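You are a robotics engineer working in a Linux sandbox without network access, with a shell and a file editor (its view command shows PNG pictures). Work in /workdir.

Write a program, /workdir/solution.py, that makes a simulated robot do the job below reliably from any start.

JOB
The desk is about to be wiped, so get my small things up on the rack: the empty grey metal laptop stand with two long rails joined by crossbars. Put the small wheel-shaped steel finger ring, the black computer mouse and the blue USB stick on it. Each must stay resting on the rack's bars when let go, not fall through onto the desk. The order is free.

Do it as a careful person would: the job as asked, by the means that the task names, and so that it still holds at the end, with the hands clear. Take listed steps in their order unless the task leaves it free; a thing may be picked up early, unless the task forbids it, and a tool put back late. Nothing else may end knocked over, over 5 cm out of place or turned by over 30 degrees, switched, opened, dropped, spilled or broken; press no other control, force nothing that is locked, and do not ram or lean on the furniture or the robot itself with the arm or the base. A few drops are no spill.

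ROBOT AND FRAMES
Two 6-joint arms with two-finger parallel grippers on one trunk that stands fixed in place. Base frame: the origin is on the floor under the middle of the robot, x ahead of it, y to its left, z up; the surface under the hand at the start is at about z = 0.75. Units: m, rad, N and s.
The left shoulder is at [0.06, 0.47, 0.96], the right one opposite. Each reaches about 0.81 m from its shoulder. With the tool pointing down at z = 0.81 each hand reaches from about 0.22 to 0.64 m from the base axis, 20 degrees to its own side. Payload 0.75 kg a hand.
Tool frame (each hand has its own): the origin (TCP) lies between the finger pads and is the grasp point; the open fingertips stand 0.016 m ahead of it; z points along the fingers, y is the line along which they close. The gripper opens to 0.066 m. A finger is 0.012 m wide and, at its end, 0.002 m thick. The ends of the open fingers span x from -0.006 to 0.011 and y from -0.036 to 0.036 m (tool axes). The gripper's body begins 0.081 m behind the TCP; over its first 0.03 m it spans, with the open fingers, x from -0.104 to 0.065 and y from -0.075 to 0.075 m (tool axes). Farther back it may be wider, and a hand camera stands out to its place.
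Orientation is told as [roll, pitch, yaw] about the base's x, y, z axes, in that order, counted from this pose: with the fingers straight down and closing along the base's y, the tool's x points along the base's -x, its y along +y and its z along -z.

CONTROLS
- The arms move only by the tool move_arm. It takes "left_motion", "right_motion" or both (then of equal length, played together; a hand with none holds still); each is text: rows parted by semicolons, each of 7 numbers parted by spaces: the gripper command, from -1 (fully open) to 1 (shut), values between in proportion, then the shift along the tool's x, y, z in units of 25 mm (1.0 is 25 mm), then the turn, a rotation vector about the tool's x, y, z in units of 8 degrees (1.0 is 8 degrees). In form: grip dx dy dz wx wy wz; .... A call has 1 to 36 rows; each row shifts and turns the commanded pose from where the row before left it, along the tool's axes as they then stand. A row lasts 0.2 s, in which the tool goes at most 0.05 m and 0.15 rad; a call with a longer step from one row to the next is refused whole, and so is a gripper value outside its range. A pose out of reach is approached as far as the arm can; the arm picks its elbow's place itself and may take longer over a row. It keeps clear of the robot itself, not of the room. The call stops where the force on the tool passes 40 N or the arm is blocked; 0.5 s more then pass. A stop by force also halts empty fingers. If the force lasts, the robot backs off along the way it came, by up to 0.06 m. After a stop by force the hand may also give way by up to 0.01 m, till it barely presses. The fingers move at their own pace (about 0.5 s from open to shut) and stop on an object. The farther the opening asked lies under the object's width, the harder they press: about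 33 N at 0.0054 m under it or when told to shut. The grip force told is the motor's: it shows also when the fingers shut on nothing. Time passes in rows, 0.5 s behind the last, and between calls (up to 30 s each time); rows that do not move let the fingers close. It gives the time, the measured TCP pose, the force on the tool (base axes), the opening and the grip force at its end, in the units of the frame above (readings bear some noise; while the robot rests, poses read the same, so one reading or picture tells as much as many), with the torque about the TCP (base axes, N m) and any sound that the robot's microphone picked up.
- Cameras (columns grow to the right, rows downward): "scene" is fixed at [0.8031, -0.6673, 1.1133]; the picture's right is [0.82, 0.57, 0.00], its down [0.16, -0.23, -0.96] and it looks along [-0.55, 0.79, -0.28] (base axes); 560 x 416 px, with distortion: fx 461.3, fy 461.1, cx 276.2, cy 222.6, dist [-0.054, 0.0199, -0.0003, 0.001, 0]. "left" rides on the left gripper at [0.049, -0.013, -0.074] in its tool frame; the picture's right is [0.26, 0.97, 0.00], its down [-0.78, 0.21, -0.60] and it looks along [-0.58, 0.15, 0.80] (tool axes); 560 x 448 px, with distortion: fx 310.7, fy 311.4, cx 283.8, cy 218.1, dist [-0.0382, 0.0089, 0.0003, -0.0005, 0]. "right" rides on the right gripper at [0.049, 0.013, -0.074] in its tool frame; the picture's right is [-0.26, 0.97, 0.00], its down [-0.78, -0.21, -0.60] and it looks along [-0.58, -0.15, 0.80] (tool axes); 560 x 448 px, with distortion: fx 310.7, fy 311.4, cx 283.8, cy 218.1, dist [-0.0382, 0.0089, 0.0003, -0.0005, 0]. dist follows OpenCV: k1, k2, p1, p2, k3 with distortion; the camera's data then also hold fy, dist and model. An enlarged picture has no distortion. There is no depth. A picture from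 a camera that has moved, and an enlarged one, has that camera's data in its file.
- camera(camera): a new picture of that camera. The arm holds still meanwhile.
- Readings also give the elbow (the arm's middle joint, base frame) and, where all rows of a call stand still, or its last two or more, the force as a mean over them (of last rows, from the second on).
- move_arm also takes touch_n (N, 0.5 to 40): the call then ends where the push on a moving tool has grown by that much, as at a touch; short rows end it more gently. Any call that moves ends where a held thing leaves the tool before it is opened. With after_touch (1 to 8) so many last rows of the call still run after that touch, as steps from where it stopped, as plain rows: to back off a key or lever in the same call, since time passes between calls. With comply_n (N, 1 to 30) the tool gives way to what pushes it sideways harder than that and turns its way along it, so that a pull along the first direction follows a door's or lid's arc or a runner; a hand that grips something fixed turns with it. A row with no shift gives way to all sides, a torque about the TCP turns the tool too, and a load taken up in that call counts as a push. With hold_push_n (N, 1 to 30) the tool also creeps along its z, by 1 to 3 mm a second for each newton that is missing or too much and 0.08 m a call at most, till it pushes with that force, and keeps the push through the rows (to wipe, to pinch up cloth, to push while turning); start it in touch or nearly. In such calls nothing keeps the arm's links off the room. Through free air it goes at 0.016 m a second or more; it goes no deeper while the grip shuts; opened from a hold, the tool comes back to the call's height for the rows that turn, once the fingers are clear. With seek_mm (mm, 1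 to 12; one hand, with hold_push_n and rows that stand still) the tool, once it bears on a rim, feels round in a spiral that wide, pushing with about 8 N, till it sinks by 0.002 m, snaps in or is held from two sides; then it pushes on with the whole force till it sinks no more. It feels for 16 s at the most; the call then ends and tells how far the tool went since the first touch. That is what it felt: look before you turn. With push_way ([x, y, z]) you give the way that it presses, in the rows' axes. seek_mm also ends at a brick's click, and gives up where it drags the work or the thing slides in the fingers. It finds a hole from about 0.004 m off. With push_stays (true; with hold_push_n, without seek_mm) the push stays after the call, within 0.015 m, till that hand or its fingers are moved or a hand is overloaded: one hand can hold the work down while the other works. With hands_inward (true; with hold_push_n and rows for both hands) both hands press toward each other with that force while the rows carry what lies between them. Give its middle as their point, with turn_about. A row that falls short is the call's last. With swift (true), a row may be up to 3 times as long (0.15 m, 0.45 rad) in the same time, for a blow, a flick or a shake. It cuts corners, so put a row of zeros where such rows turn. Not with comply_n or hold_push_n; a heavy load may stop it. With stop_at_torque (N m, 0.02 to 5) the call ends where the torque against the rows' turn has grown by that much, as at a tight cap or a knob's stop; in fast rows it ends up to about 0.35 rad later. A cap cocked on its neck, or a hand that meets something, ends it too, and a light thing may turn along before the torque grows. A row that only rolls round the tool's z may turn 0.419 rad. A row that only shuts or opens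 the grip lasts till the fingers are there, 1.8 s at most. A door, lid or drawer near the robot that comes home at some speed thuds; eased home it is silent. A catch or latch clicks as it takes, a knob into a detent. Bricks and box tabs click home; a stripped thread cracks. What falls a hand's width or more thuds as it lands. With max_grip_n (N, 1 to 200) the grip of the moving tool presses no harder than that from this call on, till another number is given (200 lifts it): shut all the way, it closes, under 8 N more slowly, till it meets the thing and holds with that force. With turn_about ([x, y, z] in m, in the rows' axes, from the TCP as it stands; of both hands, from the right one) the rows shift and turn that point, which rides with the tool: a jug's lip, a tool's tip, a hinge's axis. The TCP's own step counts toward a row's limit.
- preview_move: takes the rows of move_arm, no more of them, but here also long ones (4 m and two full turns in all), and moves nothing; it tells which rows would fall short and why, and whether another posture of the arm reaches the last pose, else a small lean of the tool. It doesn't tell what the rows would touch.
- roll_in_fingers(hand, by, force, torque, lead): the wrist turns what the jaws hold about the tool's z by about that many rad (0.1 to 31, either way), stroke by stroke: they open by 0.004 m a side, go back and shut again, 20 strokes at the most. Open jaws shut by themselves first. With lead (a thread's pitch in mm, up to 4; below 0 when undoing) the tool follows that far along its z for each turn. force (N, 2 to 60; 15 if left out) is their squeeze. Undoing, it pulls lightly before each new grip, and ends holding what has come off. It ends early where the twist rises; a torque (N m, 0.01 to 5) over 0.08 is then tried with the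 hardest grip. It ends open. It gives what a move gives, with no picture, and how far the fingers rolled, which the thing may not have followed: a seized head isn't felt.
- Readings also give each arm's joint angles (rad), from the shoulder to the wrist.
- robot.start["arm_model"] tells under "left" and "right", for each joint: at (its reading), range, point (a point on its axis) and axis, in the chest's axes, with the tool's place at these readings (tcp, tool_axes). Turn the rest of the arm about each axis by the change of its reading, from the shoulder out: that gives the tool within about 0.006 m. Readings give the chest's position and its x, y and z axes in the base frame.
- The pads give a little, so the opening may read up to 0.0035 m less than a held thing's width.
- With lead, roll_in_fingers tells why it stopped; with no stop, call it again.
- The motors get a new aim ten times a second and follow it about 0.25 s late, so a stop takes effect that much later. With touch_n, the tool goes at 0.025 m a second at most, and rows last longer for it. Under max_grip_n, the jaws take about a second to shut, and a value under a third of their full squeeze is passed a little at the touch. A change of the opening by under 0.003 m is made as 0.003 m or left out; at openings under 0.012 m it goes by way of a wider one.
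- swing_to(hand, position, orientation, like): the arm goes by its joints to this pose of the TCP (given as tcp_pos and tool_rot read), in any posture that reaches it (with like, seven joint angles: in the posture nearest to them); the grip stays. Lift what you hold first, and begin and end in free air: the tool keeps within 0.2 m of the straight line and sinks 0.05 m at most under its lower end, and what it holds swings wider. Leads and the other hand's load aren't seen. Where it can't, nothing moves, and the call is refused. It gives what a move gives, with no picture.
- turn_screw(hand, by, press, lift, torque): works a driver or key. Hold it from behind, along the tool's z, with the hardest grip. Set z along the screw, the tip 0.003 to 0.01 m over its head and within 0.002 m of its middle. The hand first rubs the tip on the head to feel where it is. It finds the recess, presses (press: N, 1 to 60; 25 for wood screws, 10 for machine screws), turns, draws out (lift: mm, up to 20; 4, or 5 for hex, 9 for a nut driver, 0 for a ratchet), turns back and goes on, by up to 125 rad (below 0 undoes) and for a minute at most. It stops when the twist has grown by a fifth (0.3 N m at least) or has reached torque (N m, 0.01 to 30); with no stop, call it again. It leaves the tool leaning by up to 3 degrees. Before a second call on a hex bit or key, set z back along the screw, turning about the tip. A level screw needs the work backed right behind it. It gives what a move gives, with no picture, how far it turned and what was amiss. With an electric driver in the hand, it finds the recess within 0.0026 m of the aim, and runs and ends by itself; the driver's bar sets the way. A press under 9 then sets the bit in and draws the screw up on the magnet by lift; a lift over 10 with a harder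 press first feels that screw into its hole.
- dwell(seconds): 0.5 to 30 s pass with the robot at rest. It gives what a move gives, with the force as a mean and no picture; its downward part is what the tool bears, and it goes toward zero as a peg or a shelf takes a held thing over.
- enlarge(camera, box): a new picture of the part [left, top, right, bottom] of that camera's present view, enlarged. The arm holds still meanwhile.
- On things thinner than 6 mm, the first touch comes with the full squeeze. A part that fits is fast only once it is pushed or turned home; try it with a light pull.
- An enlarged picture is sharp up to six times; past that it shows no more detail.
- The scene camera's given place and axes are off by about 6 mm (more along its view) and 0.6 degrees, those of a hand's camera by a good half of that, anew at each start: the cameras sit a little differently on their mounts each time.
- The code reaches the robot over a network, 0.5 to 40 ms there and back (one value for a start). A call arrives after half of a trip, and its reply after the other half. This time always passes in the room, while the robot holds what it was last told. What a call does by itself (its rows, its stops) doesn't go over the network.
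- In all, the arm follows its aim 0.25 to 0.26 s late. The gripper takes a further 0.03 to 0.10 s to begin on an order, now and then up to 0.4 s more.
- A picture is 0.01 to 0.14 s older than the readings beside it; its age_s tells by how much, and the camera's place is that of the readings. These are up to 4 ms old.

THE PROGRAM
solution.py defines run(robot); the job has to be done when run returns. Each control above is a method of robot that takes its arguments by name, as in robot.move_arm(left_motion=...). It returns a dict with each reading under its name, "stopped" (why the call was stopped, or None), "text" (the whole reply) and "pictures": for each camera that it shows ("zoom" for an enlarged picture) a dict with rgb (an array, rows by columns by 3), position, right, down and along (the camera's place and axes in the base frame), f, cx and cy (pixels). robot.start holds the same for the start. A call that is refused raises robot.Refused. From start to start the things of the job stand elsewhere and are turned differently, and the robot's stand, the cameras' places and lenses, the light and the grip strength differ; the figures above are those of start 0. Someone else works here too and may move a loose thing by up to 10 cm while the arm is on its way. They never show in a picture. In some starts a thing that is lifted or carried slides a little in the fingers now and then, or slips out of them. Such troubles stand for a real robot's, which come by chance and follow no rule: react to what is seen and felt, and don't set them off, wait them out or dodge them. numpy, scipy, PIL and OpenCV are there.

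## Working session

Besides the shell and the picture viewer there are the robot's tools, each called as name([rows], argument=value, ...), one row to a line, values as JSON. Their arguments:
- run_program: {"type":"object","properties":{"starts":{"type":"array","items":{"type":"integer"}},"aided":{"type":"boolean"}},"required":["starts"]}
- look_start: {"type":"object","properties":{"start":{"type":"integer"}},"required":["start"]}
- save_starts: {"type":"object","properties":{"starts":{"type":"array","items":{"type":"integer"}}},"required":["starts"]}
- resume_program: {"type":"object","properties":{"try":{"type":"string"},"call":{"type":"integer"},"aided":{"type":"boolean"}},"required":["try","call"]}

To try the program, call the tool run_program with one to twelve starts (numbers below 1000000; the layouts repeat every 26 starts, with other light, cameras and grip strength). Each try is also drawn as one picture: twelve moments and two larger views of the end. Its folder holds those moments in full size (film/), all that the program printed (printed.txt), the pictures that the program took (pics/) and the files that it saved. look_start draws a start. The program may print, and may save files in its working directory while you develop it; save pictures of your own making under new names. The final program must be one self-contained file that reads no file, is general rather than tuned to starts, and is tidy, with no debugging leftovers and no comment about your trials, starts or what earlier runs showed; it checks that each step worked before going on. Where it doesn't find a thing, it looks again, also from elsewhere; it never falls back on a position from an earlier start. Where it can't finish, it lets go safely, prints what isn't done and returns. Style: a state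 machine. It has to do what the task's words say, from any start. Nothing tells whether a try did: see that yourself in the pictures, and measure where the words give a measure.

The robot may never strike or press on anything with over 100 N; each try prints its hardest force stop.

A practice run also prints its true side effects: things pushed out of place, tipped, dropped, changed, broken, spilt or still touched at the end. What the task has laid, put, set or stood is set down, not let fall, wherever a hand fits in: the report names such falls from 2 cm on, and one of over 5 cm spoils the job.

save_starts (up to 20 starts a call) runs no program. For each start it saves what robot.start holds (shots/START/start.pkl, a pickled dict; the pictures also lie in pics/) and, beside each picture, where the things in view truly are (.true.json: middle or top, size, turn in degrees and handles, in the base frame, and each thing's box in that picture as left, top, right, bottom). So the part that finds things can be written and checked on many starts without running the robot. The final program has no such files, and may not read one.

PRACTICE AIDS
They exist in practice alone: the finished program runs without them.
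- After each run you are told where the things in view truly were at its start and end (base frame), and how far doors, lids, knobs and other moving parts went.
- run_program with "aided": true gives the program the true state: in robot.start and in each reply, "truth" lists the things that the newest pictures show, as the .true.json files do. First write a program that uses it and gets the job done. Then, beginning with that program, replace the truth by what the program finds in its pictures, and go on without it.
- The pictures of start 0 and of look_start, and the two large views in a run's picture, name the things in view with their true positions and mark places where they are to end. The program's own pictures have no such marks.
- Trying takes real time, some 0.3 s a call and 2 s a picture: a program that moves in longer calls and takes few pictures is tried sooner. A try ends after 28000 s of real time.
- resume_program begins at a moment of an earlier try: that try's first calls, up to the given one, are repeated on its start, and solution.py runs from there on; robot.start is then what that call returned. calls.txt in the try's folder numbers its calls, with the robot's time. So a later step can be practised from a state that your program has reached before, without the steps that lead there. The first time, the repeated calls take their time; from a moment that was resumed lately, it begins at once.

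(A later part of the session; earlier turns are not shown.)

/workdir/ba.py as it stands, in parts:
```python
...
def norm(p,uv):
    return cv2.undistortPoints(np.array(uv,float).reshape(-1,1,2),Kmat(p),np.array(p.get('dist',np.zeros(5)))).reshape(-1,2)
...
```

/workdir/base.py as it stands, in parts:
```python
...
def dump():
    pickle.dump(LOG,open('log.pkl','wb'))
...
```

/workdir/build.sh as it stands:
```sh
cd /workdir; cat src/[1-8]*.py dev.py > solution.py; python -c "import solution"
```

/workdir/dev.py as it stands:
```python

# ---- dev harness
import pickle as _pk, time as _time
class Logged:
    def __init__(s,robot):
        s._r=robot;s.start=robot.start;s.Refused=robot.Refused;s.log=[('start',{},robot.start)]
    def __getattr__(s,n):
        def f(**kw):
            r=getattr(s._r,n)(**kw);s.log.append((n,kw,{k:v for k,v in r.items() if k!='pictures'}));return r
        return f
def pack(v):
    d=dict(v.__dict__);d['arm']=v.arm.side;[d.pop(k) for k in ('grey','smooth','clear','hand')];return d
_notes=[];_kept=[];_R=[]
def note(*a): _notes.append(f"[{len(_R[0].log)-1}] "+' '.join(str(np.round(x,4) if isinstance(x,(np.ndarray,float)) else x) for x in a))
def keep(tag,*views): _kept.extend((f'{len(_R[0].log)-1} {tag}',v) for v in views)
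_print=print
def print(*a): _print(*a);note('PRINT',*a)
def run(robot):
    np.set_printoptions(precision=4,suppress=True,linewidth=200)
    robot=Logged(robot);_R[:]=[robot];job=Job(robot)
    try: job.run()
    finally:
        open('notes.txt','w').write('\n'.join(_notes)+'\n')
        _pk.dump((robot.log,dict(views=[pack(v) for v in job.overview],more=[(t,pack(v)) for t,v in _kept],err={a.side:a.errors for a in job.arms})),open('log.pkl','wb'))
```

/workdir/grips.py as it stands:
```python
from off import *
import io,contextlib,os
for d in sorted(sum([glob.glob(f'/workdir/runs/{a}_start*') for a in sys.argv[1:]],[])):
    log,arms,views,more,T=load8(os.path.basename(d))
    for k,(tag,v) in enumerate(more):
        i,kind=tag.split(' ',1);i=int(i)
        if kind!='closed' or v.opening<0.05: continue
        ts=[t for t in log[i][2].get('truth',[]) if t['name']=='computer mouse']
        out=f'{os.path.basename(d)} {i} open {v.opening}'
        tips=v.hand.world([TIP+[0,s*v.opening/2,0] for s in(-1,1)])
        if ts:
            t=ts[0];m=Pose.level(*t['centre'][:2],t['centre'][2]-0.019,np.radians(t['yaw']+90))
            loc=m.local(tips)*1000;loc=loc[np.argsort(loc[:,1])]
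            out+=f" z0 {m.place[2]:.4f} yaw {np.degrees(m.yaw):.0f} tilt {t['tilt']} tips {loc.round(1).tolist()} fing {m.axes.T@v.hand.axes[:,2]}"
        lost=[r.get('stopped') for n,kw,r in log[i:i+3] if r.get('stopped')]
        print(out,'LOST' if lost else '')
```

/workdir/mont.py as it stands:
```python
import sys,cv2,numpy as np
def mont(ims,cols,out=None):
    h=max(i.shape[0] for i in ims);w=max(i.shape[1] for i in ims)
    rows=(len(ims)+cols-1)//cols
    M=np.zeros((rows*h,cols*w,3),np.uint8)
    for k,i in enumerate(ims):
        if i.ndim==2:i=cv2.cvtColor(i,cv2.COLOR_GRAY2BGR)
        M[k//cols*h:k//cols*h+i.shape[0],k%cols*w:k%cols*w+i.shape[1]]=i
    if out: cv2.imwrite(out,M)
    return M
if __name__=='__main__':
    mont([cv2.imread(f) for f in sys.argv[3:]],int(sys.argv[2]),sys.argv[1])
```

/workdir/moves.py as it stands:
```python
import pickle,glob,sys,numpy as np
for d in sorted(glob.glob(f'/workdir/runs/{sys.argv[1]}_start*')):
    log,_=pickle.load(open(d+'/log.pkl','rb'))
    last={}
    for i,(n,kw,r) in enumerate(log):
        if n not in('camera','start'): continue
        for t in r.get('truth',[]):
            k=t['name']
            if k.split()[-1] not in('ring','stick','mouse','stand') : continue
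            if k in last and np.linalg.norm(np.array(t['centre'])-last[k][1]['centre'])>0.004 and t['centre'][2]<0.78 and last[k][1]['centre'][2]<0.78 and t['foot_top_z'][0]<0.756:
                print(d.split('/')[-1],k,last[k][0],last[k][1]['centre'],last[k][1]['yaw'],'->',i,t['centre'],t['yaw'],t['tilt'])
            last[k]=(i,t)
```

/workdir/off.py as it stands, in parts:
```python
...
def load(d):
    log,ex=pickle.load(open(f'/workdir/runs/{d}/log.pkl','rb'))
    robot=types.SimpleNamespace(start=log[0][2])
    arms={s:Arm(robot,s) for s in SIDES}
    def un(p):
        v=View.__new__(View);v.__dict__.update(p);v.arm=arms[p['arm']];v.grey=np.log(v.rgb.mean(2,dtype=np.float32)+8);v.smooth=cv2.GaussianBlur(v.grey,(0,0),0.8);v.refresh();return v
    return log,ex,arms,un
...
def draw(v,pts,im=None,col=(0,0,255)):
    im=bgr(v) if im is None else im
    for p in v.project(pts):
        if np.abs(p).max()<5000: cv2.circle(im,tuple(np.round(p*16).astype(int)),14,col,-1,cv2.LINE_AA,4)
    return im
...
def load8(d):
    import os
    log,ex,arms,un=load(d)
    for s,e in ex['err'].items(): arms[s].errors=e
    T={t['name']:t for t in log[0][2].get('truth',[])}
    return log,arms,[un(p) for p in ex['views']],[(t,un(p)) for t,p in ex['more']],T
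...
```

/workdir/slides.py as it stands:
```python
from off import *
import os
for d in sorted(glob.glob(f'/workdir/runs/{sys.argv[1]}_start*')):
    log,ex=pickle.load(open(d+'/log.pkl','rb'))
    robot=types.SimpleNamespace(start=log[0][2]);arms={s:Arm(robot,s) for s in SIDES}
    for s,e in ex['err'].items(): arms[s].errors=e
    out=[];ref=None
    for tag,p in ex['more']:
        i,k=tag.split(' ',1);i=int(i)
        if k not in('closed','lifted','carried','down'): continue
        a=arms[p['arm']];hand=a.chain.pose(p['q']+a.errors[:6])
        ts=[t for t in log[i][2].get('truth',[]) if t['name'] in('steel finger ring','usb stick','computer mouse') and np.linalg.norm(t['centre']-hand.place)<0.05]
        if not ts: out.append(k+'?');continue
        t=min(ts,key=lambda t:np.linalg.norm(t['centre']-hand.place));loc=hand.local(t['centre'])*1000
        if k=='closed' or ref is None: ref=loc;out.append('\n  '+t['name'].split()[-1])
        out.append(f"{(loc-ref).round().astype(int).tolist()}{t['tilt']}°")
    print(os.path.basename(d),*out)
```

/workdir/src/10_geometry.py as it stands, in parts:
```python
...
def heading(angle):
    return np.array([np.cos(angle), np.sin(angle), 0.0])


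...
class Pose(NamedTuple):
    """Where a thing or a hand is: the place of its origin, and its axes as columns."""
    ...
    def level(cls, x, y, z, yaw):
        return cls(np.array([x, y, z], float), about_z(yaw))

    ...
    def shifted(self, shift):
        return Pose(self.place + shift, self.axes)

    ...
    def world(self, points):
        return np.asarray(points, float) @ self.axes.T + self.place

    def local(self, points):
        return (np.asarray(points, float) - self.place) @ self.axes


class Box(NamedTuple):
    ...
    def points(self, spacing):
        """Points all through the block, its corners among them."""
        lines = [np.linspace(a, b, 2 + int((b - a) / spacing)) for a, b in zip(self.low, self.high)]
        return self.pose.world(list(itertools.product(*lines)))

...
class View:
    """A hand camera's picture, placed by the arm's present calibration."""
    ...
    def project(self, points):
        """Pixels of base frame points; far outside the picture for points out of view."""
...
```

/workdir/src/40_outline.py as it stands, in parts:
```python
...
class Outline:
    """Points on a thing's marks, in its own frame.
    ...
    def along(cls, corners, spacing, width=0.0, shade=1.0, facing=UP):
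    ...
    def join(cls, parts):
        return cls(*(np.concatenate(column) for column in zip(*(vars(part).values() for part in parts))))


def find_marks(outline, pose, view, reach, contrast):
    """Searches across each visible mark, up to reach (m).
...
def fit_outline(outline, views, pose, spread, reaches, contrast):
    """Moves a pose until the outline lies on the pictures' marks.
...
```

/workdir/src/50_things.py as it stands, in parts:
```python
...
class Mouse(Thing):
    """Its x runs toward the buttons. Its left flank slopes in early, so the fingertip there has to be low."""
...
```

```bash
cd /workdir; grep -n "BANK_COSTS" src/*.py; sh build.sh; tail -5 solution.py; cat summ.py
```

```text
src/50_things.py:166:    along a rail (YAWS), and the cost of a tilt that raises the finger on its right or left side (BANK_COSTS)."""
src/50_things.py:168:    FIRM_MARGIN, SQUEEZE, BANK_COSTS = 0.005, 15, (200, 200)
src/50_things.py:301:    FIRM_MARGIN, SQUEEZE, BANK_COSTS = 0.008, 20, (50, 3000)
src/60_plan.py:66:            bank_cost = thing.BANK_COSTS[int(hold.axes[1, 1] * hold.axes[2, 1] > 0)]
    robot=Logged(robot);_R[:]=[robot];job=Job(robot)
    try: job.run()
    finally:
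        open('notes.txt','w').write('\n'.join(_notes)+'\n')
        _pk.dump((robot.log,dict(views=[pack(v) for v in job.overview],more=[(t,pack(v)) for t,v in _kept],err={a.side:a.errors for a in job.arms})),open('log.pkl','wb'))
import sys,glob,re
for d in sorted(glob.glob(f'/workdir/runs/{sys.argv[1]}_start*'),key=lambda d:int(d.split('start')[1])):
    L=open(d+'/notes.txt').read().splitlines()
    g=lambda k:[l for l in L if k in l]
    f=lambda l,i:float(re.sub(r'[\[\]]',' ',l).split()[i])
    print(d.split('/')[-1],'calls',L[-1].split()[0],'cal',L[1].split(' ',1)[1],'rack',*[f'{f(l,-2):.2f}' for l in g('rack fit')],'| chk',*[f'{f(l,-2):.2f}/{f(l,-1):.0f}' for l in g('rack check')],
      '| mouse',min([f(l,-2) for l in g('mouse fit')] or [0]),'ring',min([f(l,-2) for l in g('ring fit')] or [0]),'| plan',*[l.split(' goal')[0].split()[-1] for l in g('plan')],'| open',*[f"{f(l,2)*1000:.1f}" for l in g('] closed')],'>',*[f"{f(l,2)*1000:.1f}" for l in g('] carried')],'| margin',*[f'{f(l,-1)*1000:.0f}' for l in g('on rack') if f(l,-1)>-1])
    for l in g('PRINT'):
        if 'is on the rack' not in l: print('    ',l)
```

run_program(starts=[35,9,61,33], aided=true)

```text
start 35: the program ran to its end; ended at 300 s after 241 calls; force stops 0; side effects: none; picture: runs/019_start35/film.png
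truly, at the start (base frame, m): steel finger ring middle [0.336, 0.05, 0.754], turned 19.0 degrees; laptop stand middle [0.425, -0.111, 0.766], turned -89.0 degrees; computer mouse middle [0.657, 0.129, 0.772], turned 88.0 degrees; usb stick middle [0.31, -0.293, 0.754], turned 78.0 degrees; grey felt coaster middle [0.53, -0.27, 0.752], turned -90.0 degrees; earbud case lid middle [0.598, -0.024, 0.774], turned to -0.0 degrees (shut 0.0, open 105.0)
truly, at the end (base frame, m): steel finger ring middle [0.362, -0.042, 0.768], turned -9.0 degrees; laptop stand middle [0.425, -0.113, 0.766], turned -87.0 degrees; computer mouse middle [0.461, -0.068, 0.789], turned 69.0 degrees; usb stick middle [0.379, -0.186, 0.769], turned 2.0 degrees; phone charging plug middle [0.464, 0.541, 0.753], turned -98.0 degrees; wooden wrist rest middle [0.544, 0.35, 0.762], turned -90.0 degrees; grey felt coaster middle [0.53, -0.27, 0.752], turned -90.0 degrees; space bar middle [0.61, 0.37, 0.778], slid to -0.0 (shut 0.0, open 0.004); alt key middle [0.61, 0.442, 0.778], slid to -0.0 (shut 0.0, open 0.004); function key middle [0.61, 0.282, 0.778], slid to -0.0 (shut 0.0, open 0.004); main mouse button middle [0.425, -0.07, 0.789], slid to -0.0 (shut 0.0, open 0.001); x key middle [0.629, 0.43, 0.78], slid to -0.0 (shut 0.0, open 0.004); second control key middle [0.61, 0.263, 0.778], slid to -0.0 (shut 0.0, open 0.004); full-stop key middle [0.629, 0.297, 0.78], slid to -0.0 (shut 0.0, open 0.004); back-arrow key middle [0.61, 0.244, 0.778], slid to -0.0 (shut 0.0, open 0.004); shift key middle [0.629, 0.48, 0.78], slid to -0.0 (shut 0.0, open 0.004)
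truly, parts that move: earbud case lid turns from 0 (shut) to 105 (open) degrees: -0 at the start, -0 to -0 on the way, -0 at the end; space bar slides from 0 (shut) to 4 (open) mm: -0 at the start, -0 to -0 on the way, -0 at the end; control key slides from 0 (shut) to 4 (open) mm: -0 at the start, -0 to -0 on the way, -0 at the end; second alt key slides from 0 (shut) to 4 (open) mm: -0 at the start, -0 to -0 on the way, -0 at the end; n key slides from 0 (shut) to 4 (open) mm: -0 at the start, -0 to -0 on the way, -0 at the end; m key slides from 0 (shut) to 4 (open) mm: -0 at the start, -0 to -0 on the way, -0 at the end; function key slides from 0 (shut) to 4 (open) mm: -0 at the start, -0 to -0 on the way, -0 at the end; shift key slides from 0 (shut) to 4 (open) mm: -0 at the start, -0 to -0 on the way, -0 at the end
The mouse is on the rack.
The USB stick is on the rack.
The ring is on the rack.

start 9: the program ran to its end; ended at 302 s after 240 calls; force stops 0; side effects: none; picture: runs/019_start9/film.png
truly, at the start (base frame, m): steel finger ring middle [0.336, 0.05, 0.754], turned 19.0 degrees; laptop stand middle [0.425, -0.111, 0.766], turned -89.0 degrees; computer mouse middle [0.657, 0.129, 0.772], turned 88.0 degrees; usb stick middle [0.31, -0.293, 0.754], turned 78.0 degrees; grey felt coaster middle [0.53, -0.27, 0.752], turned -90.0 degrees; main mouse button middle [0.623, 0.116, 0.775], slid to -0.0 (shut 0.0, open 0.001); forward-arrow key middle [0.61, 0.203, 0.778], slid to -0.0 (shut 0.0, open 0.004); mouse wheel middle [0.626, 0.13, 0.775], turned to -0.0 degrees (shut 0.0, open 360.0); second mouse button middle [0.625, 0.144, 0.775], slid to -0.0 (shut 0.0, open 0.001); earbud case lid middle [0.598, -0.024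, 0.774], turned to -0.0 degrees (shut 0.0, open 105.0); down-arrow key middle [0.61, 0.225, 0.778], slid to -0.0 (shut 0.0, open 0.004); mouse forward button middle [0.63, 0.106, 0.77], slid to -0.0 (shut 0.0, open 0.001); earbud case middle [0.598, -0.024, 0.761], turned -85.0 degrees; back-arrow key middle [0.61, 0.244, 0.778], slid to -0.0 (shut 0.0, open 0.004); page-down key middle [0.629, 0.203, 0.78], slid to -0.0 (shut 0.0, open 0.004); up-arrow key middle [0.629, 0.225, 0.78], slid to -0.0 (shut 0.0, open 0.004)
truly, at the end (base frame, m): steel finger ring middle [0.36, -0.036, 0.768], turned 20.0 degrees; laptop stand middle [0.425, -0.11, 0.766], turned -89.0 degrees; computer mouse middle [0.462, -0.067, 0.789], turned 67.0 degrees; usb stick middle [0.379, -0.182, 0.77], turned 2.0 degrees; phone charging plug middle [0.464, 0.541, 0.753], turned -98.0 degrees; wooden wrist rest middle [0.544, 0.35, 0.762], turned -90.0 degrees; grey felt coaster middle [0.53, -0.27, 0.752], turned -90.0 degrees; space bar middle [0.61, 0.37, 0.778], slid to -0.0 (shut 0.0, open 0.004); alt key middle [0.61, 0.442, 0.778], slid to -0.0 (shut 0.0, open 0.004); mouse back button middle [0.444, -0.085, 0.789], slid to -0.0 (shut 0.0, open 0.001); second alt key middle [0.61, 0.301, 0.778], slid to -0.0 (shut 0.0, open 0.004); menu key middle [0.61, 0.466, 0.778], slid to -0.0 (shut 0.0, open 0.004); mouse forward button middle [0.43, -0.079, 0.785], slid to -0.0 (shut 0.0, open 0.001); function key middle [0.61, 0.282, 0.778], slid to -0.0 (shut 0.0, open 0.004); b key middle [0.629, 0.373, 0.78], slid to -0.0 (shut 0.0, open 0.004); main mouse button middle [0.426, -0.067, 0.789], slid to -0.0 (shut 0.0, open 0.001)
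truly, parts that move: main mouse button slides from 0 (shut) to 1 (open) mm: -0 at the start, -0 to -0 on the way, -0 at the end; forward-arrow key slides from 0 (shut) to 4 (open) mm: -0 at the start, -0 to -0 on the way, -0 at the end; mouse wheel turns from 0 (shut) to 360 (open) degrees: -0 at the start, -0 to -0 on the way, -0 at the end; second mouse button slides from 0 (shut) to 1 (open) mm: -0 at the start, -0 to -0 on the way, -0 at the end; earbud case lid turns from 0 (shut) to 105 (open) degrees: -0 at the start, -0 to -0 on the way, -0 at the end; down-arrow key slides from 0 (shut) to 4 (open) mm: -0 at the start, -0 to -0 on the way, -0 at the end; mouse forward button slides from 0 (shut) to 1 (open) mm: -0 at the start, -0 to -0 on the way, -0 at the end; back-arrow key slides from 0 (shut) to 4 (open) mm: -0 at the start, -0 to -0 on the way, -0 at the end
The mouse is on the rack.
The USB stick is on the rack.
The ring is on the rack.

start 61: the program ran to its end; ended at 356 s after 291 calls; force stops 0; side effects: none; picture: runs/019_start61/film.png
truly, at the start (base frame, m): steel finger ring middle [0.336, 0.05, 0.754], turned 19.0 degrees; laptop stand middle [0.425, -0.111, 0.766], turned -89.0 degrees; computer mouse middle [0.657, 0.129, 0.772], turned 88.0 degrees; usb stick middle [0.31, -0.293, 0.754], turned 78.0 degrees; grey felt coaster middle [0.53, -0.27, 0.752], turned -90.0 degrees; forward-arrow key middle [0.61, 0.203, 0.778], slid to -0.0 (shut 0.0, open 0.004); main mouse button middle [0.623, 0.116, 0.775], slid to -0.0 (shut 0.0, open 0.001); mouse wheel middle [0.626, 0.13, 0.775], turned to -0.0 degrees (shut 0.0, open 360.0); second mouse button middle [0.625, 0.144, 0.775], slid to -0.0 (shut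 0.0, open 0.001); down-arrow key middle [0.61, 0.225, 0.778], slid to -0.0 (shut 0.0, open 0.004); earbud case lid middle [0.598, -0.024, 0.774], turned to -0.0 degrees (shut 0.0, open 105.0); back-arrow key middle [0.61, 0.244, 0.778], slid to -0.0 (shut 0.0, open 0.004); page-down key middle [0.629, 0.203, 0.78], slid to -0.0 (shut 0.0, open 0.004); second control key middle [0.61, 0.263, 0.778], slid to -0.0 (shut 0.0, open 0.004); up-arrow key middle [0.629, 0.225, 0.78], slid to -0.0 (shut 0.0, open 0.004); earbud case middle [0.598, -0.024, 0.761], turned -85.0 degrees
truly, at the end (base frame, m): steel finger ring middle [0.361, -0.036, 0.768], turned 19.0 degrees; laptop stand middle [0.425, -0.11, 0.766], turned -89.0 degrees; computer mouse middle [0.457, -0.068, 0.788], turned 69.0 degrees; usb stick middle [0.378, -0.181, 0.77], turned 1.0 degrees; phone charging plug middle [0.464, 0.541, 0.753], turned -98.0 degrees; wooden wrist rest middle [0.544, 0.35, 0.762], turned -90.0 degrees; grey felt coaster middle [0.53, -0.27, 0.752], turned -90.0 degrees; space bar middle [0.61, 0.37, 0.778], slid to -0.0 (shut 0.0, open 0.004); alt key middle [0.61, 0.442, 0.778], slid to -0.0 (shut 0.0, open 0.004); mouse back button middle [0.44, -0.086, 0.789], slid to -0.0 (shut 0.0, open 0.001); mouse forward button middle [0.425, -0.08, 0.784], slid to -0.0 (shut 0.0, open 0.001); second alt key middle [0.61, 0.301, 0.778], slid to -0.0 (shut 0.0, open 0.004); main mouse button middle [0.422, -0.069, 0.789], slid to -0.0 (shut 0.0, open 0.001); function key middle [0.61, 0.282, 0.778], slid to -0.0 (shut 0.0, open 0.004); second control key middle [0.61, 0.263, 0.778], slid to -0.0 (shut 0.0, open 0.004); mouse wheel middle [0.429, -0.057, 0.79], turned to -0.0 degrees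 (shut 0.0, open 360.0)
truly, parts that move: forward-arrow key slides from 0 (shut) to 4 (open) mm: -0 at the start, -0 to -0 on the way, -0 at the end; main mouse button slides from 0 (shut) to 1 (open) mm: -0 at the start, -0 to -0 on the way, -0 at the end; mouse wheel turns from 0 (shut) to 360 (open) degrees: -0 at the start, -0 to -0 on the way, -0 at the end; second mouse button slides from 0 (shut) to 1 (open) mm: -0 at the start, -0 to -0 on the way, -0 at the end; down-arrow key slides from 0 (shut) to 4 (open) mm: -0 at the start, -0 to -0 on the way, -0 at the end; earbud case lid turns from 0 (shut) to 105 (open) degrees: -0 at the start, -0 to -0 on the way, -0 at the end; back-arrow key slides from 0 (shut) to 4 (open) mm: -0 at the start, -0 to -0 on the way, -0 at the end; page-down key slides from 0 (shut) to 4 (open) mm: -0 at the start, -0 to -0 on the way, -0 at the end
APPROACH: the USB stick is not where it was
The mouse is on the rack.
The USB stick is on the rack.
The ring is on the rack.

start 33: the program ran to its end; ended at 288 s after 234 calls; force stops 0; side effects: none; picture: runs/019_start33/film.png
truly, at the start (base frame, m): steel finger ring middle [0.293, 0.17, 0.754], turned 132.0 degrees; laptop stand middle [0.431, -0.02, 0.766], turned -90.0 degrees; computer mouse middle [0.681, 0.149, 0.772], turned -73.0 degrees; usb stick middle [0.401, -0.293, 0.754], turned -89.0 degrees; forward-arrow key middle [0.61, 0.253, 0.778], slid to -0.0 (shut 0.0, open 0.004); down-arrow key middle [0.61, 0.275, 0.778], slid to -0.0 (shut 0.0, open 0.004); back-arrow key middle [0.61, 0.294, 0.778], slid to -0.0 (shut 0.0, open 0.004); page-down key middle [0.629, 0.253, 0.78], slid to -0.0 (shut 0.0, open 0.004); second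 control key middle [0.61, 0.313, 0.778], slid to -0.0 (shut 0.0, open 0.004); up-arrow key middle [0.629, 0.275, 0.78], slid to -0.0 (shut 0.0, open 0.004); earbud case lid middle [0.598, 0.026, 0.774], turned to -0.0 degrees (shut 0.0, open 105.0); function key middle [0.61, 0.332, 0.778], slid to -0.0 (shut 0.0, open 0.004); second shift key middle [0.629, 0.301, 0.78], slid to -0.0 (shut 0.0, open 0.004); page-up key middle [0.648, 0.253, 0.781], slid to -0.0 (shut 0.0, open 0.004); earbud case middle [0.598, 0.026, 0.761], turned -85.0 degrees; second alt key middle [0.61, 0.351, 0.778], slid to -0.0 (shut 0.0, open 0.004)
truly, at the end (base frame, m): steel finger ring middle [0.371, 0.051, 0.768], turned 133.0 degrees; laptop stand middle [0.431, -0.02, 0.766], turned -90.0 degrees; computer mouse middle [0.464, -0.02, 0.787], turned -92.0 degrees; usb stick middle [0.384, -0.091, 0.77], turned 1.0 degrees; wooden wrist rest middle [0.544, 0.4, 0.762], turned -90.0 degrees; phone charging plug middle [0.464, 0.591, 0.753], turned -98.0 degrees; grey felt coaster middle [0.53, -0.22, 0.752], turned -90.0 degrees; second alt key middle [0.61, 0.351, 0.778], slid to -0.0 (shut 0.0, open 0.004); space bar middle [0.61, 0.42, 0.778], slid to -0.0 (shut 0.0, open 0.004); function key middle [0.61, 0.332, 0.778], slid to -0.0 (shut 0.0, open 0.004); second control key middle [0.61, 0.313, 0.778], slid to -0.0 (shut 0.0, open 0.004); back-arrow key middle [0.61, 0.294, 0.778], slid to -0.0 (shut 0.0, open 0.004); down-arrow key middle [0.61, 0.275, 0.778], slid to -0.0 (shut 0.0, open 0.004); m key middle [0.629, 0.385, 0.78], slid to -0.0 (shut 0.0, open 0.004); comma key middle [0.629, 0.366, 0.78], slid to -0.0 (shut 0.0, open 0.004); n key middle [0.629, 0.404, 0.78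], slid to -0.0 (shut 0.0, open 0.004)
truly, parts that move: forward-arrow key slides from 0 (shut) to 4 (open) mm: -0 at the start, -0 to -0 on the way, -0 at the end; down-arrow key slides from 0 (shut) to 4 (open) mm: -0 at the start, -0 to -0 on the way, -0 at the end; back-arrow key slides from 0 (shut) to 4 (open) mm: -0 at the start, -0 to -0 on the way, -0 at the end; page-down key slides from 0 (shut) to 4 (open) mm: -0 at the start, -0 to -0 on the way, -0 at the end; second control key slides from 0 (shut) to 4 (open) mm: -0 at the start, -0 to -0 on the way, -0 at the end; up-arrow key slides from 0 (shut) to 4 (open) mm: -0 at the start, -0 to -0 on the way, -0 at the end; earbud case lid turns from 0 (shut) to 105 (open) degrees: -0 at the start, -0 to -0 on the way, -0 at the end; function key slides from 0 (shut) to 4 (open) mm: -0 at the start, -0 to -0 on the way, -0 at the end
The mouse is on the rack.
The USB stick is on the rack.
The ring is on the rack.
```

```bash
cd /workdir; python summ.py 019; python grips.py 019; python slides.py 019; grep -h "plan mouse\|mouse fit" runs/019_start{9,35,61}/notes.txt
```

```text
019_start9 calls [239] cal [1413, 3590] rack 0.85 | chk 1.00/3 0.93/245 1.00/20 0.90/281 1.00/17 0.76/235 0.90/233 0.90/282 | mouse 0.7031 ring 0.7656 | plan 9.5 0.8 0.4 | open 58.3 17.2 21.2 > 58.2 17.2 21.2 | margin 22 8 10 22 8
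019_start33 calls [233] cal [2471, 2500] rack 0.79 | chk 1.00/37 0.95/265 1.00/17 0.89/261 0.95/42 0.95/211 0.93/266 0.90/255 | mouse 0.8421 ring 0.7344 | plan 7.8 1.1 0.0 | open 59.8 17.2 21.2 > 59.4 17.2 21.2 | margin 23 8 10 23 8
019_start35 calls [240] cal [2814, 3472] rack 0.91 | chk 1.00/5 0.91/248 0.96/23 0.88/281 1.00/24 0.56/251 0.90/232 0.90/271 | mouse 0.6484 ring 0.7812 | plan 9.2 0.8 0.4 | open 58.6 17.3 21.1 > 58.6 17.3 21.1 | margin 22 8 10 22 8
019_start61 calls [290] cal [1528, 3426] rack 0.86 | chk 1.00/4 0.90/242 1.00/25 0.89/283 1.00/20 0.83/222 0.90/223 0.88/282 | mouse 0.7018 ring 0.7448 | plan 9.6 0.8 0.7 0.4 | open 58.9 17.1 21.1 > 58.9 17.1 21.1 | margin 22 8 10 22 8
     [138] PRINT APPROACH: the USB stick is not where it was
019_start33 92 open 0.0598 z0 0.7530 yaw 17 tilt 0 tips [[-7.1, -25.3, 15.4], [-7.2, 33.6, 5.1]] fing [ 0.5706 -0.1416 -0.809 ] 
019_start35 93 open 0.0586 z0 0.7530 yaw 178 tilt 0 tips [[4.0, -27.4, 2.7], [3.0, 31.2, 2.0]] fing [-0.5871 -0.0189 -0.8093] 
019_start61 94 open 0.0589 z0 0.7530 yaw 179 tilt 0 tips [[-2.5, -28.2, 2.2], [-1.4, 30.7, 2.0]] fing [-0.5872  0.0079 -0.8094] 
019_start9 95 open 0.0583 z0 0.7530 yaw 179 tilt 0 tips [[4.0, -27.7, 2.6], [3.8, 30.6, 2.7]] fing [-0.5653 -0.0011 -0.8249] 
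019_start33 
  mouse [0, 0, 0]0° [1, 1, 0]2° [0, 0, 1]4° [0, 0, 0]4° 
  stick [0, 0, 0]0° [-1, 0, -1]1° [7, 2, -3]5° [7, 3, -3]4° 
  ring [0, 0, 0]0° [0, 0, 0]0° [0, -1, -1]4° [0, 0, 0]5°
019_start35 
  mouse [0, 0, 0]0° [0, 1, 0]1° [0, 0, 0]2° [-1, 0, 0]3° 
  stick [0, 0, 0]0° [0, 0, 0]0° [-7, 5, -1]2° [-7, 6, -1]3° 
  ring [0, 0, 0]0° [0, -1, 0]1° [-2, 1, 1]4° [-2, 1, 1]4°
019_start61 
  mouse [0, 0, 0]0° [0, 0, 0]1° [0, 1, -1]3° [0, 0, -1]2° 
  stick [0, 0, 0]0° [0, 0, 0]1° [-6, 6, -1]3° [-6, 6, -1]3° 
  ring [0, 0, 0]0° [1, 0, 1]0° [-1, 0, 1]3° [0, 0, 0]3°
019_start9 
  mouse [0, 0, 0]0° [0, 1, 0]1° [0, 2, -1]4° [1, 1, -1]3° 
  stick [0, 0, 0]0° [0, 0, 0]1° [-6, 5, 0]2° [-6, 5, 0]2° 
  ring [0, 0, 0]0° [1, 1, 0]0° [0, 0, 0]3° [0, 1, 0]3°
[74] mouse fit [0.6491 0.1282 0.7509] [177.4305   0.4655] 0.7031 128
[74] plan mouse left 9.5 goal [0.037 0.045 0.   ] 157 -0.005 0 pick rpy [ -1. -35.  -2.]
[80] mouse fit [0.6473 0.1281 0.7509] [177.6459   0.4655] 0.7719 57
[86] mouse fit [0.6472 0.1286 0.7509] [179.1593   0.4652] 0.8036 56
[119] mouse fit [ 0.4556 -0.065   0.7679] [155.8764   2.2689] 0.9691 194
[230] mouse fit [ 0.4556 -0.0649  0.7678] [155.8808   2.1981] 0.9845 194
[74] mouse fit [0.649  0.1282 0.7519] [177.8416   0.3328] 0.6484 128
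[74] plan mouse left 9.2 goal [0.037 0.045 0.   ] 157 -0.005 0 pick rpy [ -0. -35.  -2.]
[80] mouse fit [0.6474 0.1282 0.7519] [177.463    0.3328] 0.7193 57
[84] mouse fit [0.6468 0.1282 0.7519] [178.4041   0.3324] 0.8136 59
[117] mouse fit [ 0.4548 -0.0642  0.768 ] [156.7956   2.6363] 0.9948 194
[231] mouse fit [ 0.4538 -0.0661  0.7686] [158.3145   2.4655] 0.9897 194
[74] mouse fit [0.6493 0.1285 0.7506] [177.5337   0.4756] 0.7812 128
[74] plan mouse left 9.6 goal [0.037 0.045 0.   ] 157 -0.005 0 pick rpy [ -1. -35.  -2.]
[80] mouse fit [0.6516 0.1285 0.7506] [177.4628   0.4756] 0.7018 57
[85] mouse fit [0.6518 0.1285 0.7506] [177.5791   0.4755] 0.8125 64
[118] mouse fit [ 0.451  -0.0645  0.7676] [157.5634   2.456 ] 0.9742 194
[281] mouse fit [ 0.4509 -0.0647  0.7675] [157.6074   2.4572] 0.9742 194
```

View /workdir/runs/019_start9/film.png

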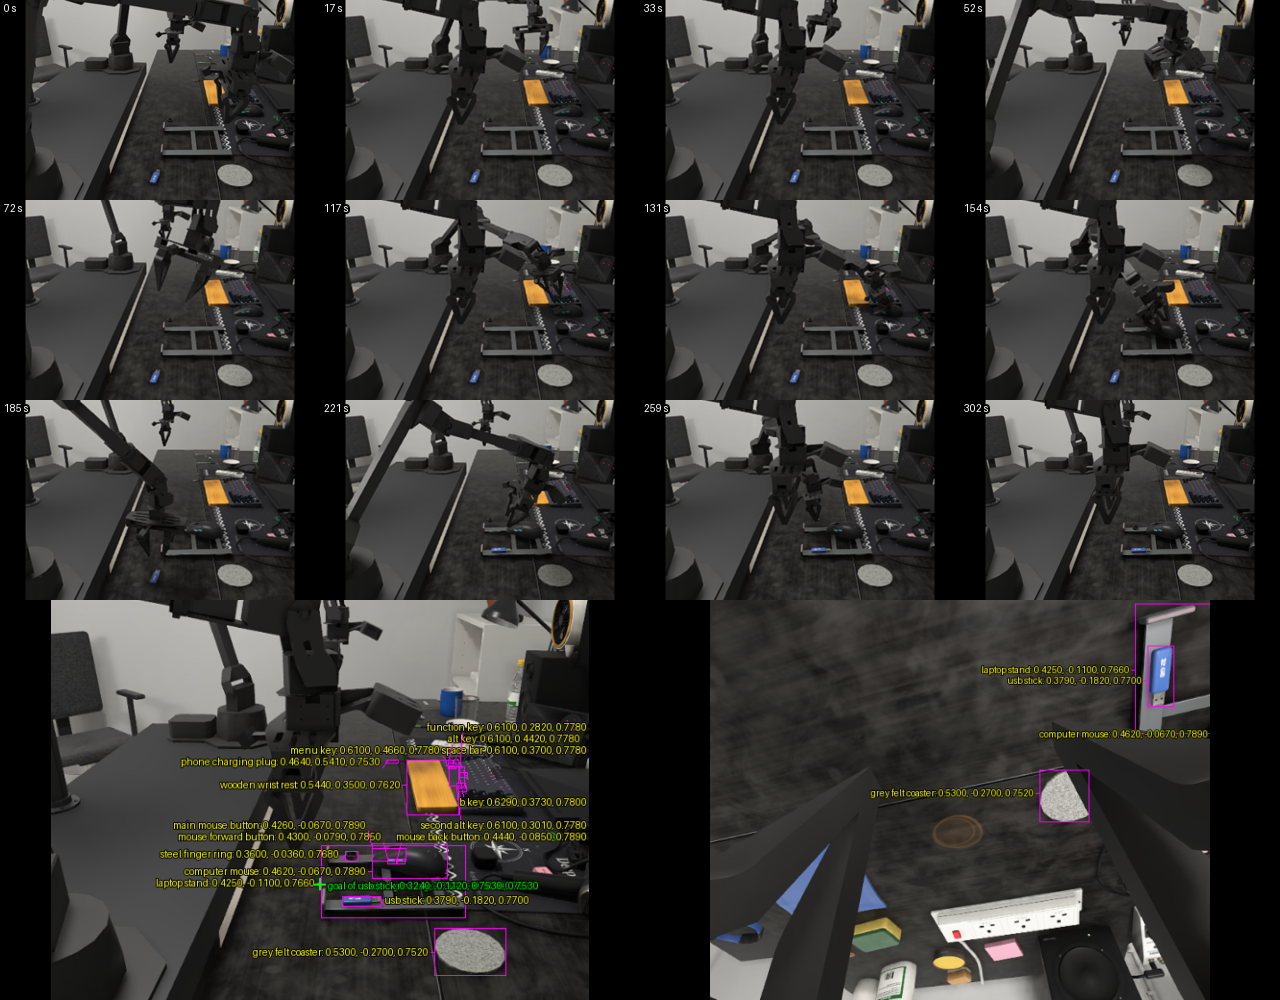

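```bash
cd /workdir; cat src/40_outline.py; python moves.py 019 | head -40; grep -n "" runs/019_start35/notes.txt | sed -n '/plan ring/,/INSPECT/p' | cut -d: -f2-
```

```text
# ---------------------------------------------------------------- fitting known outlines to pictures

@dataclass
class Outline:
    """Points on a thing's marks, in its own frame.

    A mark is a line of the given width, bright (shade 1) or dark (shade -1), or a step
    (width 0), brighter to the left of its way (shade 1) or to either side (shade 0)."""
    points: np.ndarray
    ways: np.ndarray
    facing: np.ndarray
    width: np.ndarray
    shade: np.ndarray

    @classmethod
    def along(cls, corners, spacing, width=0.0, shade=1.0, facing=UP):
        corners = np.asarray(corners, float)
        lengths = np.r_[0, np.cumsum(np.linalg.norm(np.diff(corners, axis=0), axis=1))]
        count = max(2, round(lengths[-1] / spacing))
        stops = np.linspace(0, lengths[-1], count + 1)
        ends = np.stack([np.interp(stops, lengths, axis) for axis in corners.T], 1)
        ways = np.diff(ends, axis=0)
        return cls((ends[1:] + ends[:-1]) / 2, ways / np.linalg.norm(ways, axis=1, keepdims=True),
                   np.tile(facing, (count, 1)), np.full(count, width), np.full(count, shade))

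    @classmethod
    def join(cls, parts):
        return cls(*(np.concatenate(column) for column in zip(*(vars(part).values() for part in parts))))


def find_marks(outline, pose, view, reach, contrast):
    """Searches across each visible mark, up to reach (m).

    Gives the marks' numbers, pixel normals, found pixels, strengths and pixels per metre."""
    points, ways = pose.world(outline.points), outline.ways @ pose.axes.T
    sight = view.place - points
    distance = np.linalg.norm(sight, axis=1)
    front = np.sum(sight * (outline.facing @ pose.axes.T), 1) > 0.25 * distance
    index = np.flatnonzero(front & view.shows(points))
    if not len(index):
        return index, np.zeros((0, 2)), np.zeros((0, 2)), np.zeros(0), np.zeros(0)
    pixels = view.project(points[index])
    way = view.project(points[index] + 0.0005 * ways[index]) - pixels
    way /= np.linalg.norm(way, axis=1, keepdims=True) + 1e-9
    normal = np.c_[way[:, 1], -way[:, 0]]
    scale = view.focal[0] / ((points[index] - view.place) @ view.axes[:, 2])
    span = max(2.5, reach * np.median(scale))
    offsets = np.linspace(-span, span, 2 * int(2 * span) + 1)
    width, shade = (outline.width[index] * scale)[:, None], outline.shade[index, None]

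    def profile(shift):
        across = pixels[:, None] + normal[:, None] * (offsets + shift)[..., None]
        total = 0
        for slide in (-1.5, 0.0, 1.5):
            at = (across + slide * way[:, None]).astype(np.float32)
            total = total + cv2.remap(view.smooth, at[..., 0], at[..., 1], cv2.INTER_LINEAR,
                                      borderMode=cv2.BORDER_REPLICATE)
        return total / 3 * np.where(shade < 0, -1, 1)

    flank = width / 2 + 1.6
    left, middle, right = profile(flank), profile(0 * flank), profile(-flank)
    ridge = middle - np.maximum(left, right) / 2 - (left + right) / 4
    step = profile(0 * flank + 1.0) - profile(0 * flank - 1.0)
    response = np.where(width > 0, ridge, np.where(shade == 0, np.abs(step), step))
    peaks = (response[:, 1:-1] >= response[:, :-2]) & (response[:, 1:-1] >= response[:, 2:])
    merit = np.tanh(response[:, 1:-1] / (4 * contrast)) * (1 - 0.4 * (offsets[1:-1] / span) ** 2)
    best = np.where(peaks, merit, -9).argmax(1) + 1
    rows = np.arange(len(index))
    before, peak, after = (response[rows, best + k] for k in (-1, 0, 1))
    finer = np.clip((before - after) / np.minimum(2 * (before + after - 2 * peak), -1e-6), -0.5, 0.5)
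    found = pixels + normal * (offsets[best] + finer * (offsets[1] - offsets[0]))[:, None]
    return index, normal, found, np.where(peaks[rows, best - 1], peak, 0.0), scale


def fit_outline(outline, views, pose, spread, reaches, contrast):
    """Moves a pose until the outline lies on the pictures' marks.

    spread tells how far each of x, y, z and the turns about them is expected to be off.
    Gives the pose, the share of visible marks that were found and how many were visible."""
    first, spread = pose, np.asarray(spread, float)
    hits = visible = 0
    for reach in reaches:
        marks = [(view, *find_marks(outline, pose, view, reach, contrast)) for view in views]
        marks = [mark for mark in marks if len(mark[1])]
        if not marks:
            return first, 0.0, 0
        for _ in range(4):
            slopes, misses, weights, hits = [], [], [], 0
            for view, index, normal, found, strength, scale in marks:
                points = pose.world(outline.points[index])
                pixels = view.project(points)
                slope = np.stack([np.sum((view.project(points + 1e-4 * axis) - pixels) * normal, 1) / 1e-4
                                  for axis in np.eye(3)], 1) / scale[:, None]
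                miss = np.sum((found - pixels) * normal, 1) / scale
                noise = 0.0004 + 0.4 / scale
                good = strength > contrast
                slopes.append(np.c_[slope, np.cross(points - pose.place, slope)])
                misses.append(miss)
                weights.append(good / noise ** 2 / (1 + (miss / np.maximum(noise, reach / 3)) ** 2) ** 2)
                hits += np.sum(good & (np.abs(miss) < 1.5 * noise))
            slope, miss, weight = np.vstack(slopes), np.concatenate(misses), np.concatenate(weights) / 4
            moved = np.r_[pose.place - first.place, turn_between(first.axes, pose.axes)]
            step = np.linalg.solve(slope.T @ (slope * weight[:, None]) + np.diag(spread ** -2),
                                   slope.T @ (weight * miss) - moved / spread ** 2)
            pose, visible = Pose(pose.place + step[:3], turn(step[3:]) @ pose.axes), len(miss)
    return pose, float(hits / visible), visible
019_start61 usb stick 131 [0.31, -0.293, 0.754] 78.0 -> 137 [0.329, -0.34, 0.754] 72.0 0
[178] plan ring right 0.4 goal [-0.06    0.0724  0.    ] -30 0.0 0 pick rpy [ 0. -9. 30.]
[178] -- APPROACH
[185] ring fit [0.3311 0.0515 0.7485] 0.7769 1.0 96
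[186]    settle [0.7263 2.5585 1.5131]
[187]    settle [1.1495 1.4842 1.4437]
[188]    settled [-0.3832 -0.2286  0.5647]
[191] ring fit [0.3313 0.0514 0.7485] 0.7779 1.0 96
[191] -- GRASP
[192]    settle [-1.7876 -2.1106 -1.893 ]
[193]    settled [-0.0196 -0.7933 -3.185 ]
[194]    settle [2.6293 1.3577 3.0632]
[195]    settle [1.2494 1.0395 1.8595]
[196]    settled [-0.6359  0.1496 -0.4933]
[198] closed 0.0211 15.4 [-1.2222 -1.4351 -2.3517]
[200] -- CARRY
[200] height 0.793
[206] carried 0.0211 15.1
[206] rack follow [ 0.5944 -1.9167 -0.0014] 0.9167 24
[206] rack check [ 0.0082 -1.2896  0.0665] 1.0 24
[206] -- SET_DOWN
[208]    above [0.1083 1.4944 7.0139]
[209]    down [-0.736  -0.5428 -0.8301]
[213] -- VERIFY
[213] guess [ 0.3569 -0.0385  0.7632] -29.1621
[222] ring fit [ 0.3572 -0.0407  0.7628] 2.5838 0.7812 192
[222] on rack [-60.4776  69.484   -1.4909] [-29.6542   0.3036] 0.01
[222] rack follow [ 0.464  -3.1792  0.0084] 0.792 250
[222] rack check [ 0.4439 -2.504   0.3264] 0.5578 251
[222] -- CHOOSE
[222] -- INSPECT
```

```bash
cd /workdir; cat > t.py <<'EOF'
from off import *
log,arms,views,more,T=load8('019_start35')
m=Mouse();vs=[v for t,v in more if t.endswith('mouse') and int(t.split()[0])<=86]
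pose=Pose.level(0.649,0.1282,0.7519,np.radians(177.8))
ims=[]
for v in vs[1::2]:
    p=fit_outline(m.outline,[v],pose,[0.01,0.01,1e-4,1e-4,1e-4,0.1],(0.004,0.002,0.001),0.04)[0]
    idx,n,f,s,sc=find_marks(m.outline,p,v,0.001,0.04)
    P=p.world(m.outline.points[idx]);miss=np.sum((f-v.project(P))*n,1)/sc
    good=(s>0.04)&(abs(miss)<1.5*(0.0004+0.4/sc))
    im=draw(v,P[good],col=(0,255,0));im=draw(v,P[~good],im);ims.append(im)
mont(ims,2,'v/a.png')
EOF
python t.py
```

```text
(no output)
```

View /workdir/v/a.png

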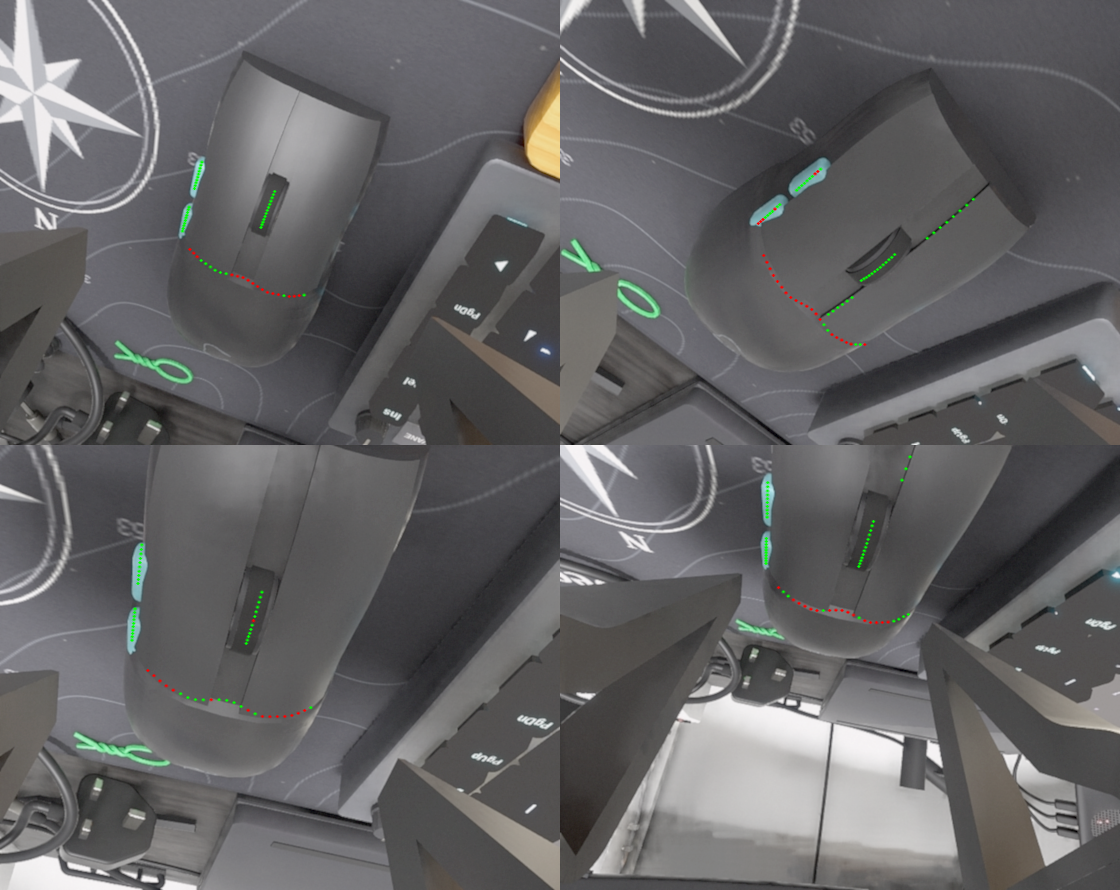

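```bash
cd /workdir; cat > mviews.py <<'EOF'
from off import *
import os,re
out=[]
for d in sorted(sum([glob.glob(f'/workdir/runs/{a}_start*') for a in ('015','016','019')],[])):
    log,arms,views,more,T=load8(os.path.basename(d))
    fits=[]
    for l in open(d+'/notes.txt'):
        if 'mouse fit' in l:
            n=[float(x) for x in re.sub(r'[\[\]]',' ',l.replace('mouse fit','')).split()]
            if n[6]>0.6: fits.append(n)
    zs=[(int(t.split()[0]),v) for t,v in more if t.endswith('mouse')][1::2]
    for n in fits:
        k=[i for i,(c,v) in enumerate(zs) if c==n[0]]
        if not k: continue
        vs=[zs[k[0]][1]]
        if n[7]>105 and n[0]-zs[k[0]-1][0]==4: vs=[zs[k[0]-1][1]]+vs
        out.append((os.path.basename(d),int(n[0]),Pose.level(*n[1:4],np.radians(n[4])),vs))
for o in out:
    for v in o[3]: v.arm=None
pickle.dump([(a,b,tuple(c),[{k:(tuple(w) if k=='hand' else w) for k,w in v.__dict__.items() if k!='grey'} for v in vs]) for a,b,c,vs in out],open('mviews.pkl','wb'))
print(len(out))
EOF
python mviews.py; cat > t.py <<'EOF'
from off import *
def un(p):
    v=View.__new__(View);v.__dict__.update(p);return v
D=[(a,b,Pose(*c),[un(p) for p in vs]) for a,b,c,vs in pickle.load(open('mviews.pkl','rb'))]
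m=Mouse();rows=[]
for name,i,pose,vs in D:
    p=fit_outline(m.outline,vs,pose,[0.01,0.01,1e-3,0.03,0.03,0.1],(0.002,0.001),0.04)[0]
    for v in vs:
        s=p.local(v.place)-[0.005,0,0.035];el=np.degrees(np.arctan2(s[2],s[0]));r=[el]
        for o in (Outline.along(m.SEAM,0.002,0.001,-1),Outline.along(m.SEAM,0.002,0,1),Outline.along(m.SEAM,0.002,0,-1)):
            idx,n,f,st,sc=find_marks(o,p,v,0.002,0.04)
            if len(idx)<10: break
            miss=np.sum((f-v.project(p.world(o.points[idx])))*n,1)/sc
            r+= [np.mean((st>0.04)&(abs(miss)<1.5*(0.0004+0.4/sc))),np.median(st),np.median(miss)*1000]
        else: rows.append(r)
rows=np.array(rows)
for lo in range(20,160,10):
    k=(rows[:,0]>=lo)&(rows[:,0]<lo+10)
    if k.any(): print(lo,k.sum(),rows[k,1:].mean(0).round(2),'min',rows[k][:,[1,4,7]].min(0).round(2))
EOF
python t.py
```

```text
117
20 1 [ 0.5   0.07 -0.01  0.46  0.21  0.47  0.17  0.05  0.29] min [0.5  0.46 0.17]
30 19 [ 0.52  0.05  0.03  0.57  0.13  0.54  0.12  0.03 -0.38] min [0.29 0.04 0.  ]
40 21 [ 0.38  0.04 -0.28  0.44  0.07  0.11  0.24  0.05 -0.2 ] min [0.12 0.21 0.04]
50 6 [ 0.69  0.08  0.05  0.23  0.1   0.94  0.62  0.09 -0.62] min [0.54 0.12 0.5 ]
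60 9 [ 0.98  0.23 -0.04  0.23  0.37  0.96  0.48  0.46 -0.79] min [0.88 0.12 0.17]
70 3 [ 1.    0.54 -0.02  0.81  0.32  0.28  0.96  0.84 -0.47] min [1.   0.67 0.88]
80 14 [ 0.99  0.79  0.14  0.35  0.74  0.93  0.7   0.82 -0.63] min [0.92 0.17 0.21]
90 27 [ 0.87  0.81  0.39  0.28  0.71  1.01  0.91  0.73 -0.33] min [0.21 0.04 0.62]
100 10 [ 0.78  0.4  -0.    0.38  0.41  0.52  0.67  0.42 -0.13] min [0. 0. 0.]
110 21 [ 0.73  0.46  0.28  0.44  0.38  0.63  0.7   0.41 -0.11] min [0.04 0.   0.04]
120 10 [ 0.84  0.76 -0.05  0.84  0.7   0.43  0.71  0.63 -0.51] min [0.75 0.58 0.62]
130 19 [ 0.83  0.85  0.05  0.81  0.77  0.53  0.72  0.68 -0.36] min [0.75 0.46 0.62]
140 12 [ 0.76  0.58 -0.02  0.84  0.58  0.37  0.69  0.52 -0.35] min [0.71 0.79 0.54]
150 10 [ 0.7   0.3  -0.08  0.77  0.32  0.29  0.65  0.31 -0.34] min [0.58 0.71 0.58]
```

```bash
cd /workdir; cat > t.py <<'EOF'
from off import *
def un(p):
    v=View.__new__(View);v.__dict__.update(p);return v
D=[(a,b,Pose(*c),[un(p) for p in vs]) for a,b,c,vs in pickle.load(open('mviews.pkl','rb'))]
rng=np.random.default_rng(0)
def test(o):
    true=[];false=[];dx=[]
    for name,i,pose,vs in D:
        rise=0.004 if len(vs)>1 else 1e-4
        f=lambda p:fit_outline(o,vs,p,[0.01,0.01,rise,5*rise,5*rise,0.1],(0.004,0.002,0.001),0.04)
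        ps=[f(pose.shifted(pose.axes@[s,0,0])) for s in (-0.004,0,0.004)]
        true.append(min(p[1] for p in ps));dx.append(np.ptp([pose.local(p[0].place)[0] for p in ps]))
        for k in range(6):
            g=pose.shifted(rng.uniform(0.015,0.07)*heading(rng.uniform(0,7))) if k<4 else pose@Pose.level(0.033,0.052,0,np.pi) if k==4 else pose.shifted(pose.axes@[rng.choice([-1,1])*0.02,0,0])
            p,s,n=f(g)
            if n>30 and np.linalg.norm(p.place-pose.place)>0.006: false.append((s,k))
    false=np.array(false)
    print('true',np.percentile(true,[0,2,10,50]).round(2),'xspread',(np.percentile(dx,[50,90,100])*1000).round(1),'false',[np.percentile(false[k,0],[50,95,100]).round(2) for k in (false[:,1]<4,false[:,1]==4,false[:,1]==5)])
if __name__=='__main__':
    m=Mouse();test(m.outline)
    ends=[Outline.along([(x,0.0245,z+0.002),(x,0.0275,z-0.001)],0.0008,w,s,(0,0.6,0.8)) for x,z,w,s in ((0.0167,0.021,0.0015,-1),(0.0318,0.0172,0,0),(0.0015,0.0245,0,0))]
    test(Outline.join([m.outline]+ends))
    test(Outline.join([m.outline]+ends[:1]))
EOF
python t.py
```

```text
true [0.34 0.36 0.41 0.76] xspread [0.3 5.  6.6] false [array([0.2 , 0.42, 0.66]), array([0.32, 0.58, 0.68]), array([0.23, 0.43, 0.78])]
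true [0.33 0.34 0.38 0.72] xspread [1.  4.9 6. ] false [array([0.19, 0.4 , 0.61]), array([0.32, 0.67, 0.97]), array([0.27, 0.43, 0.5 ])]
true [0.32 0.34 0.38 0.74] xspread [0.3 4.7 5.3] false [array([0.19, 0.37, 0.62]), array([0.31, 0.6 , 0.69]), array([0.24, 0.42, 0.58])]
```

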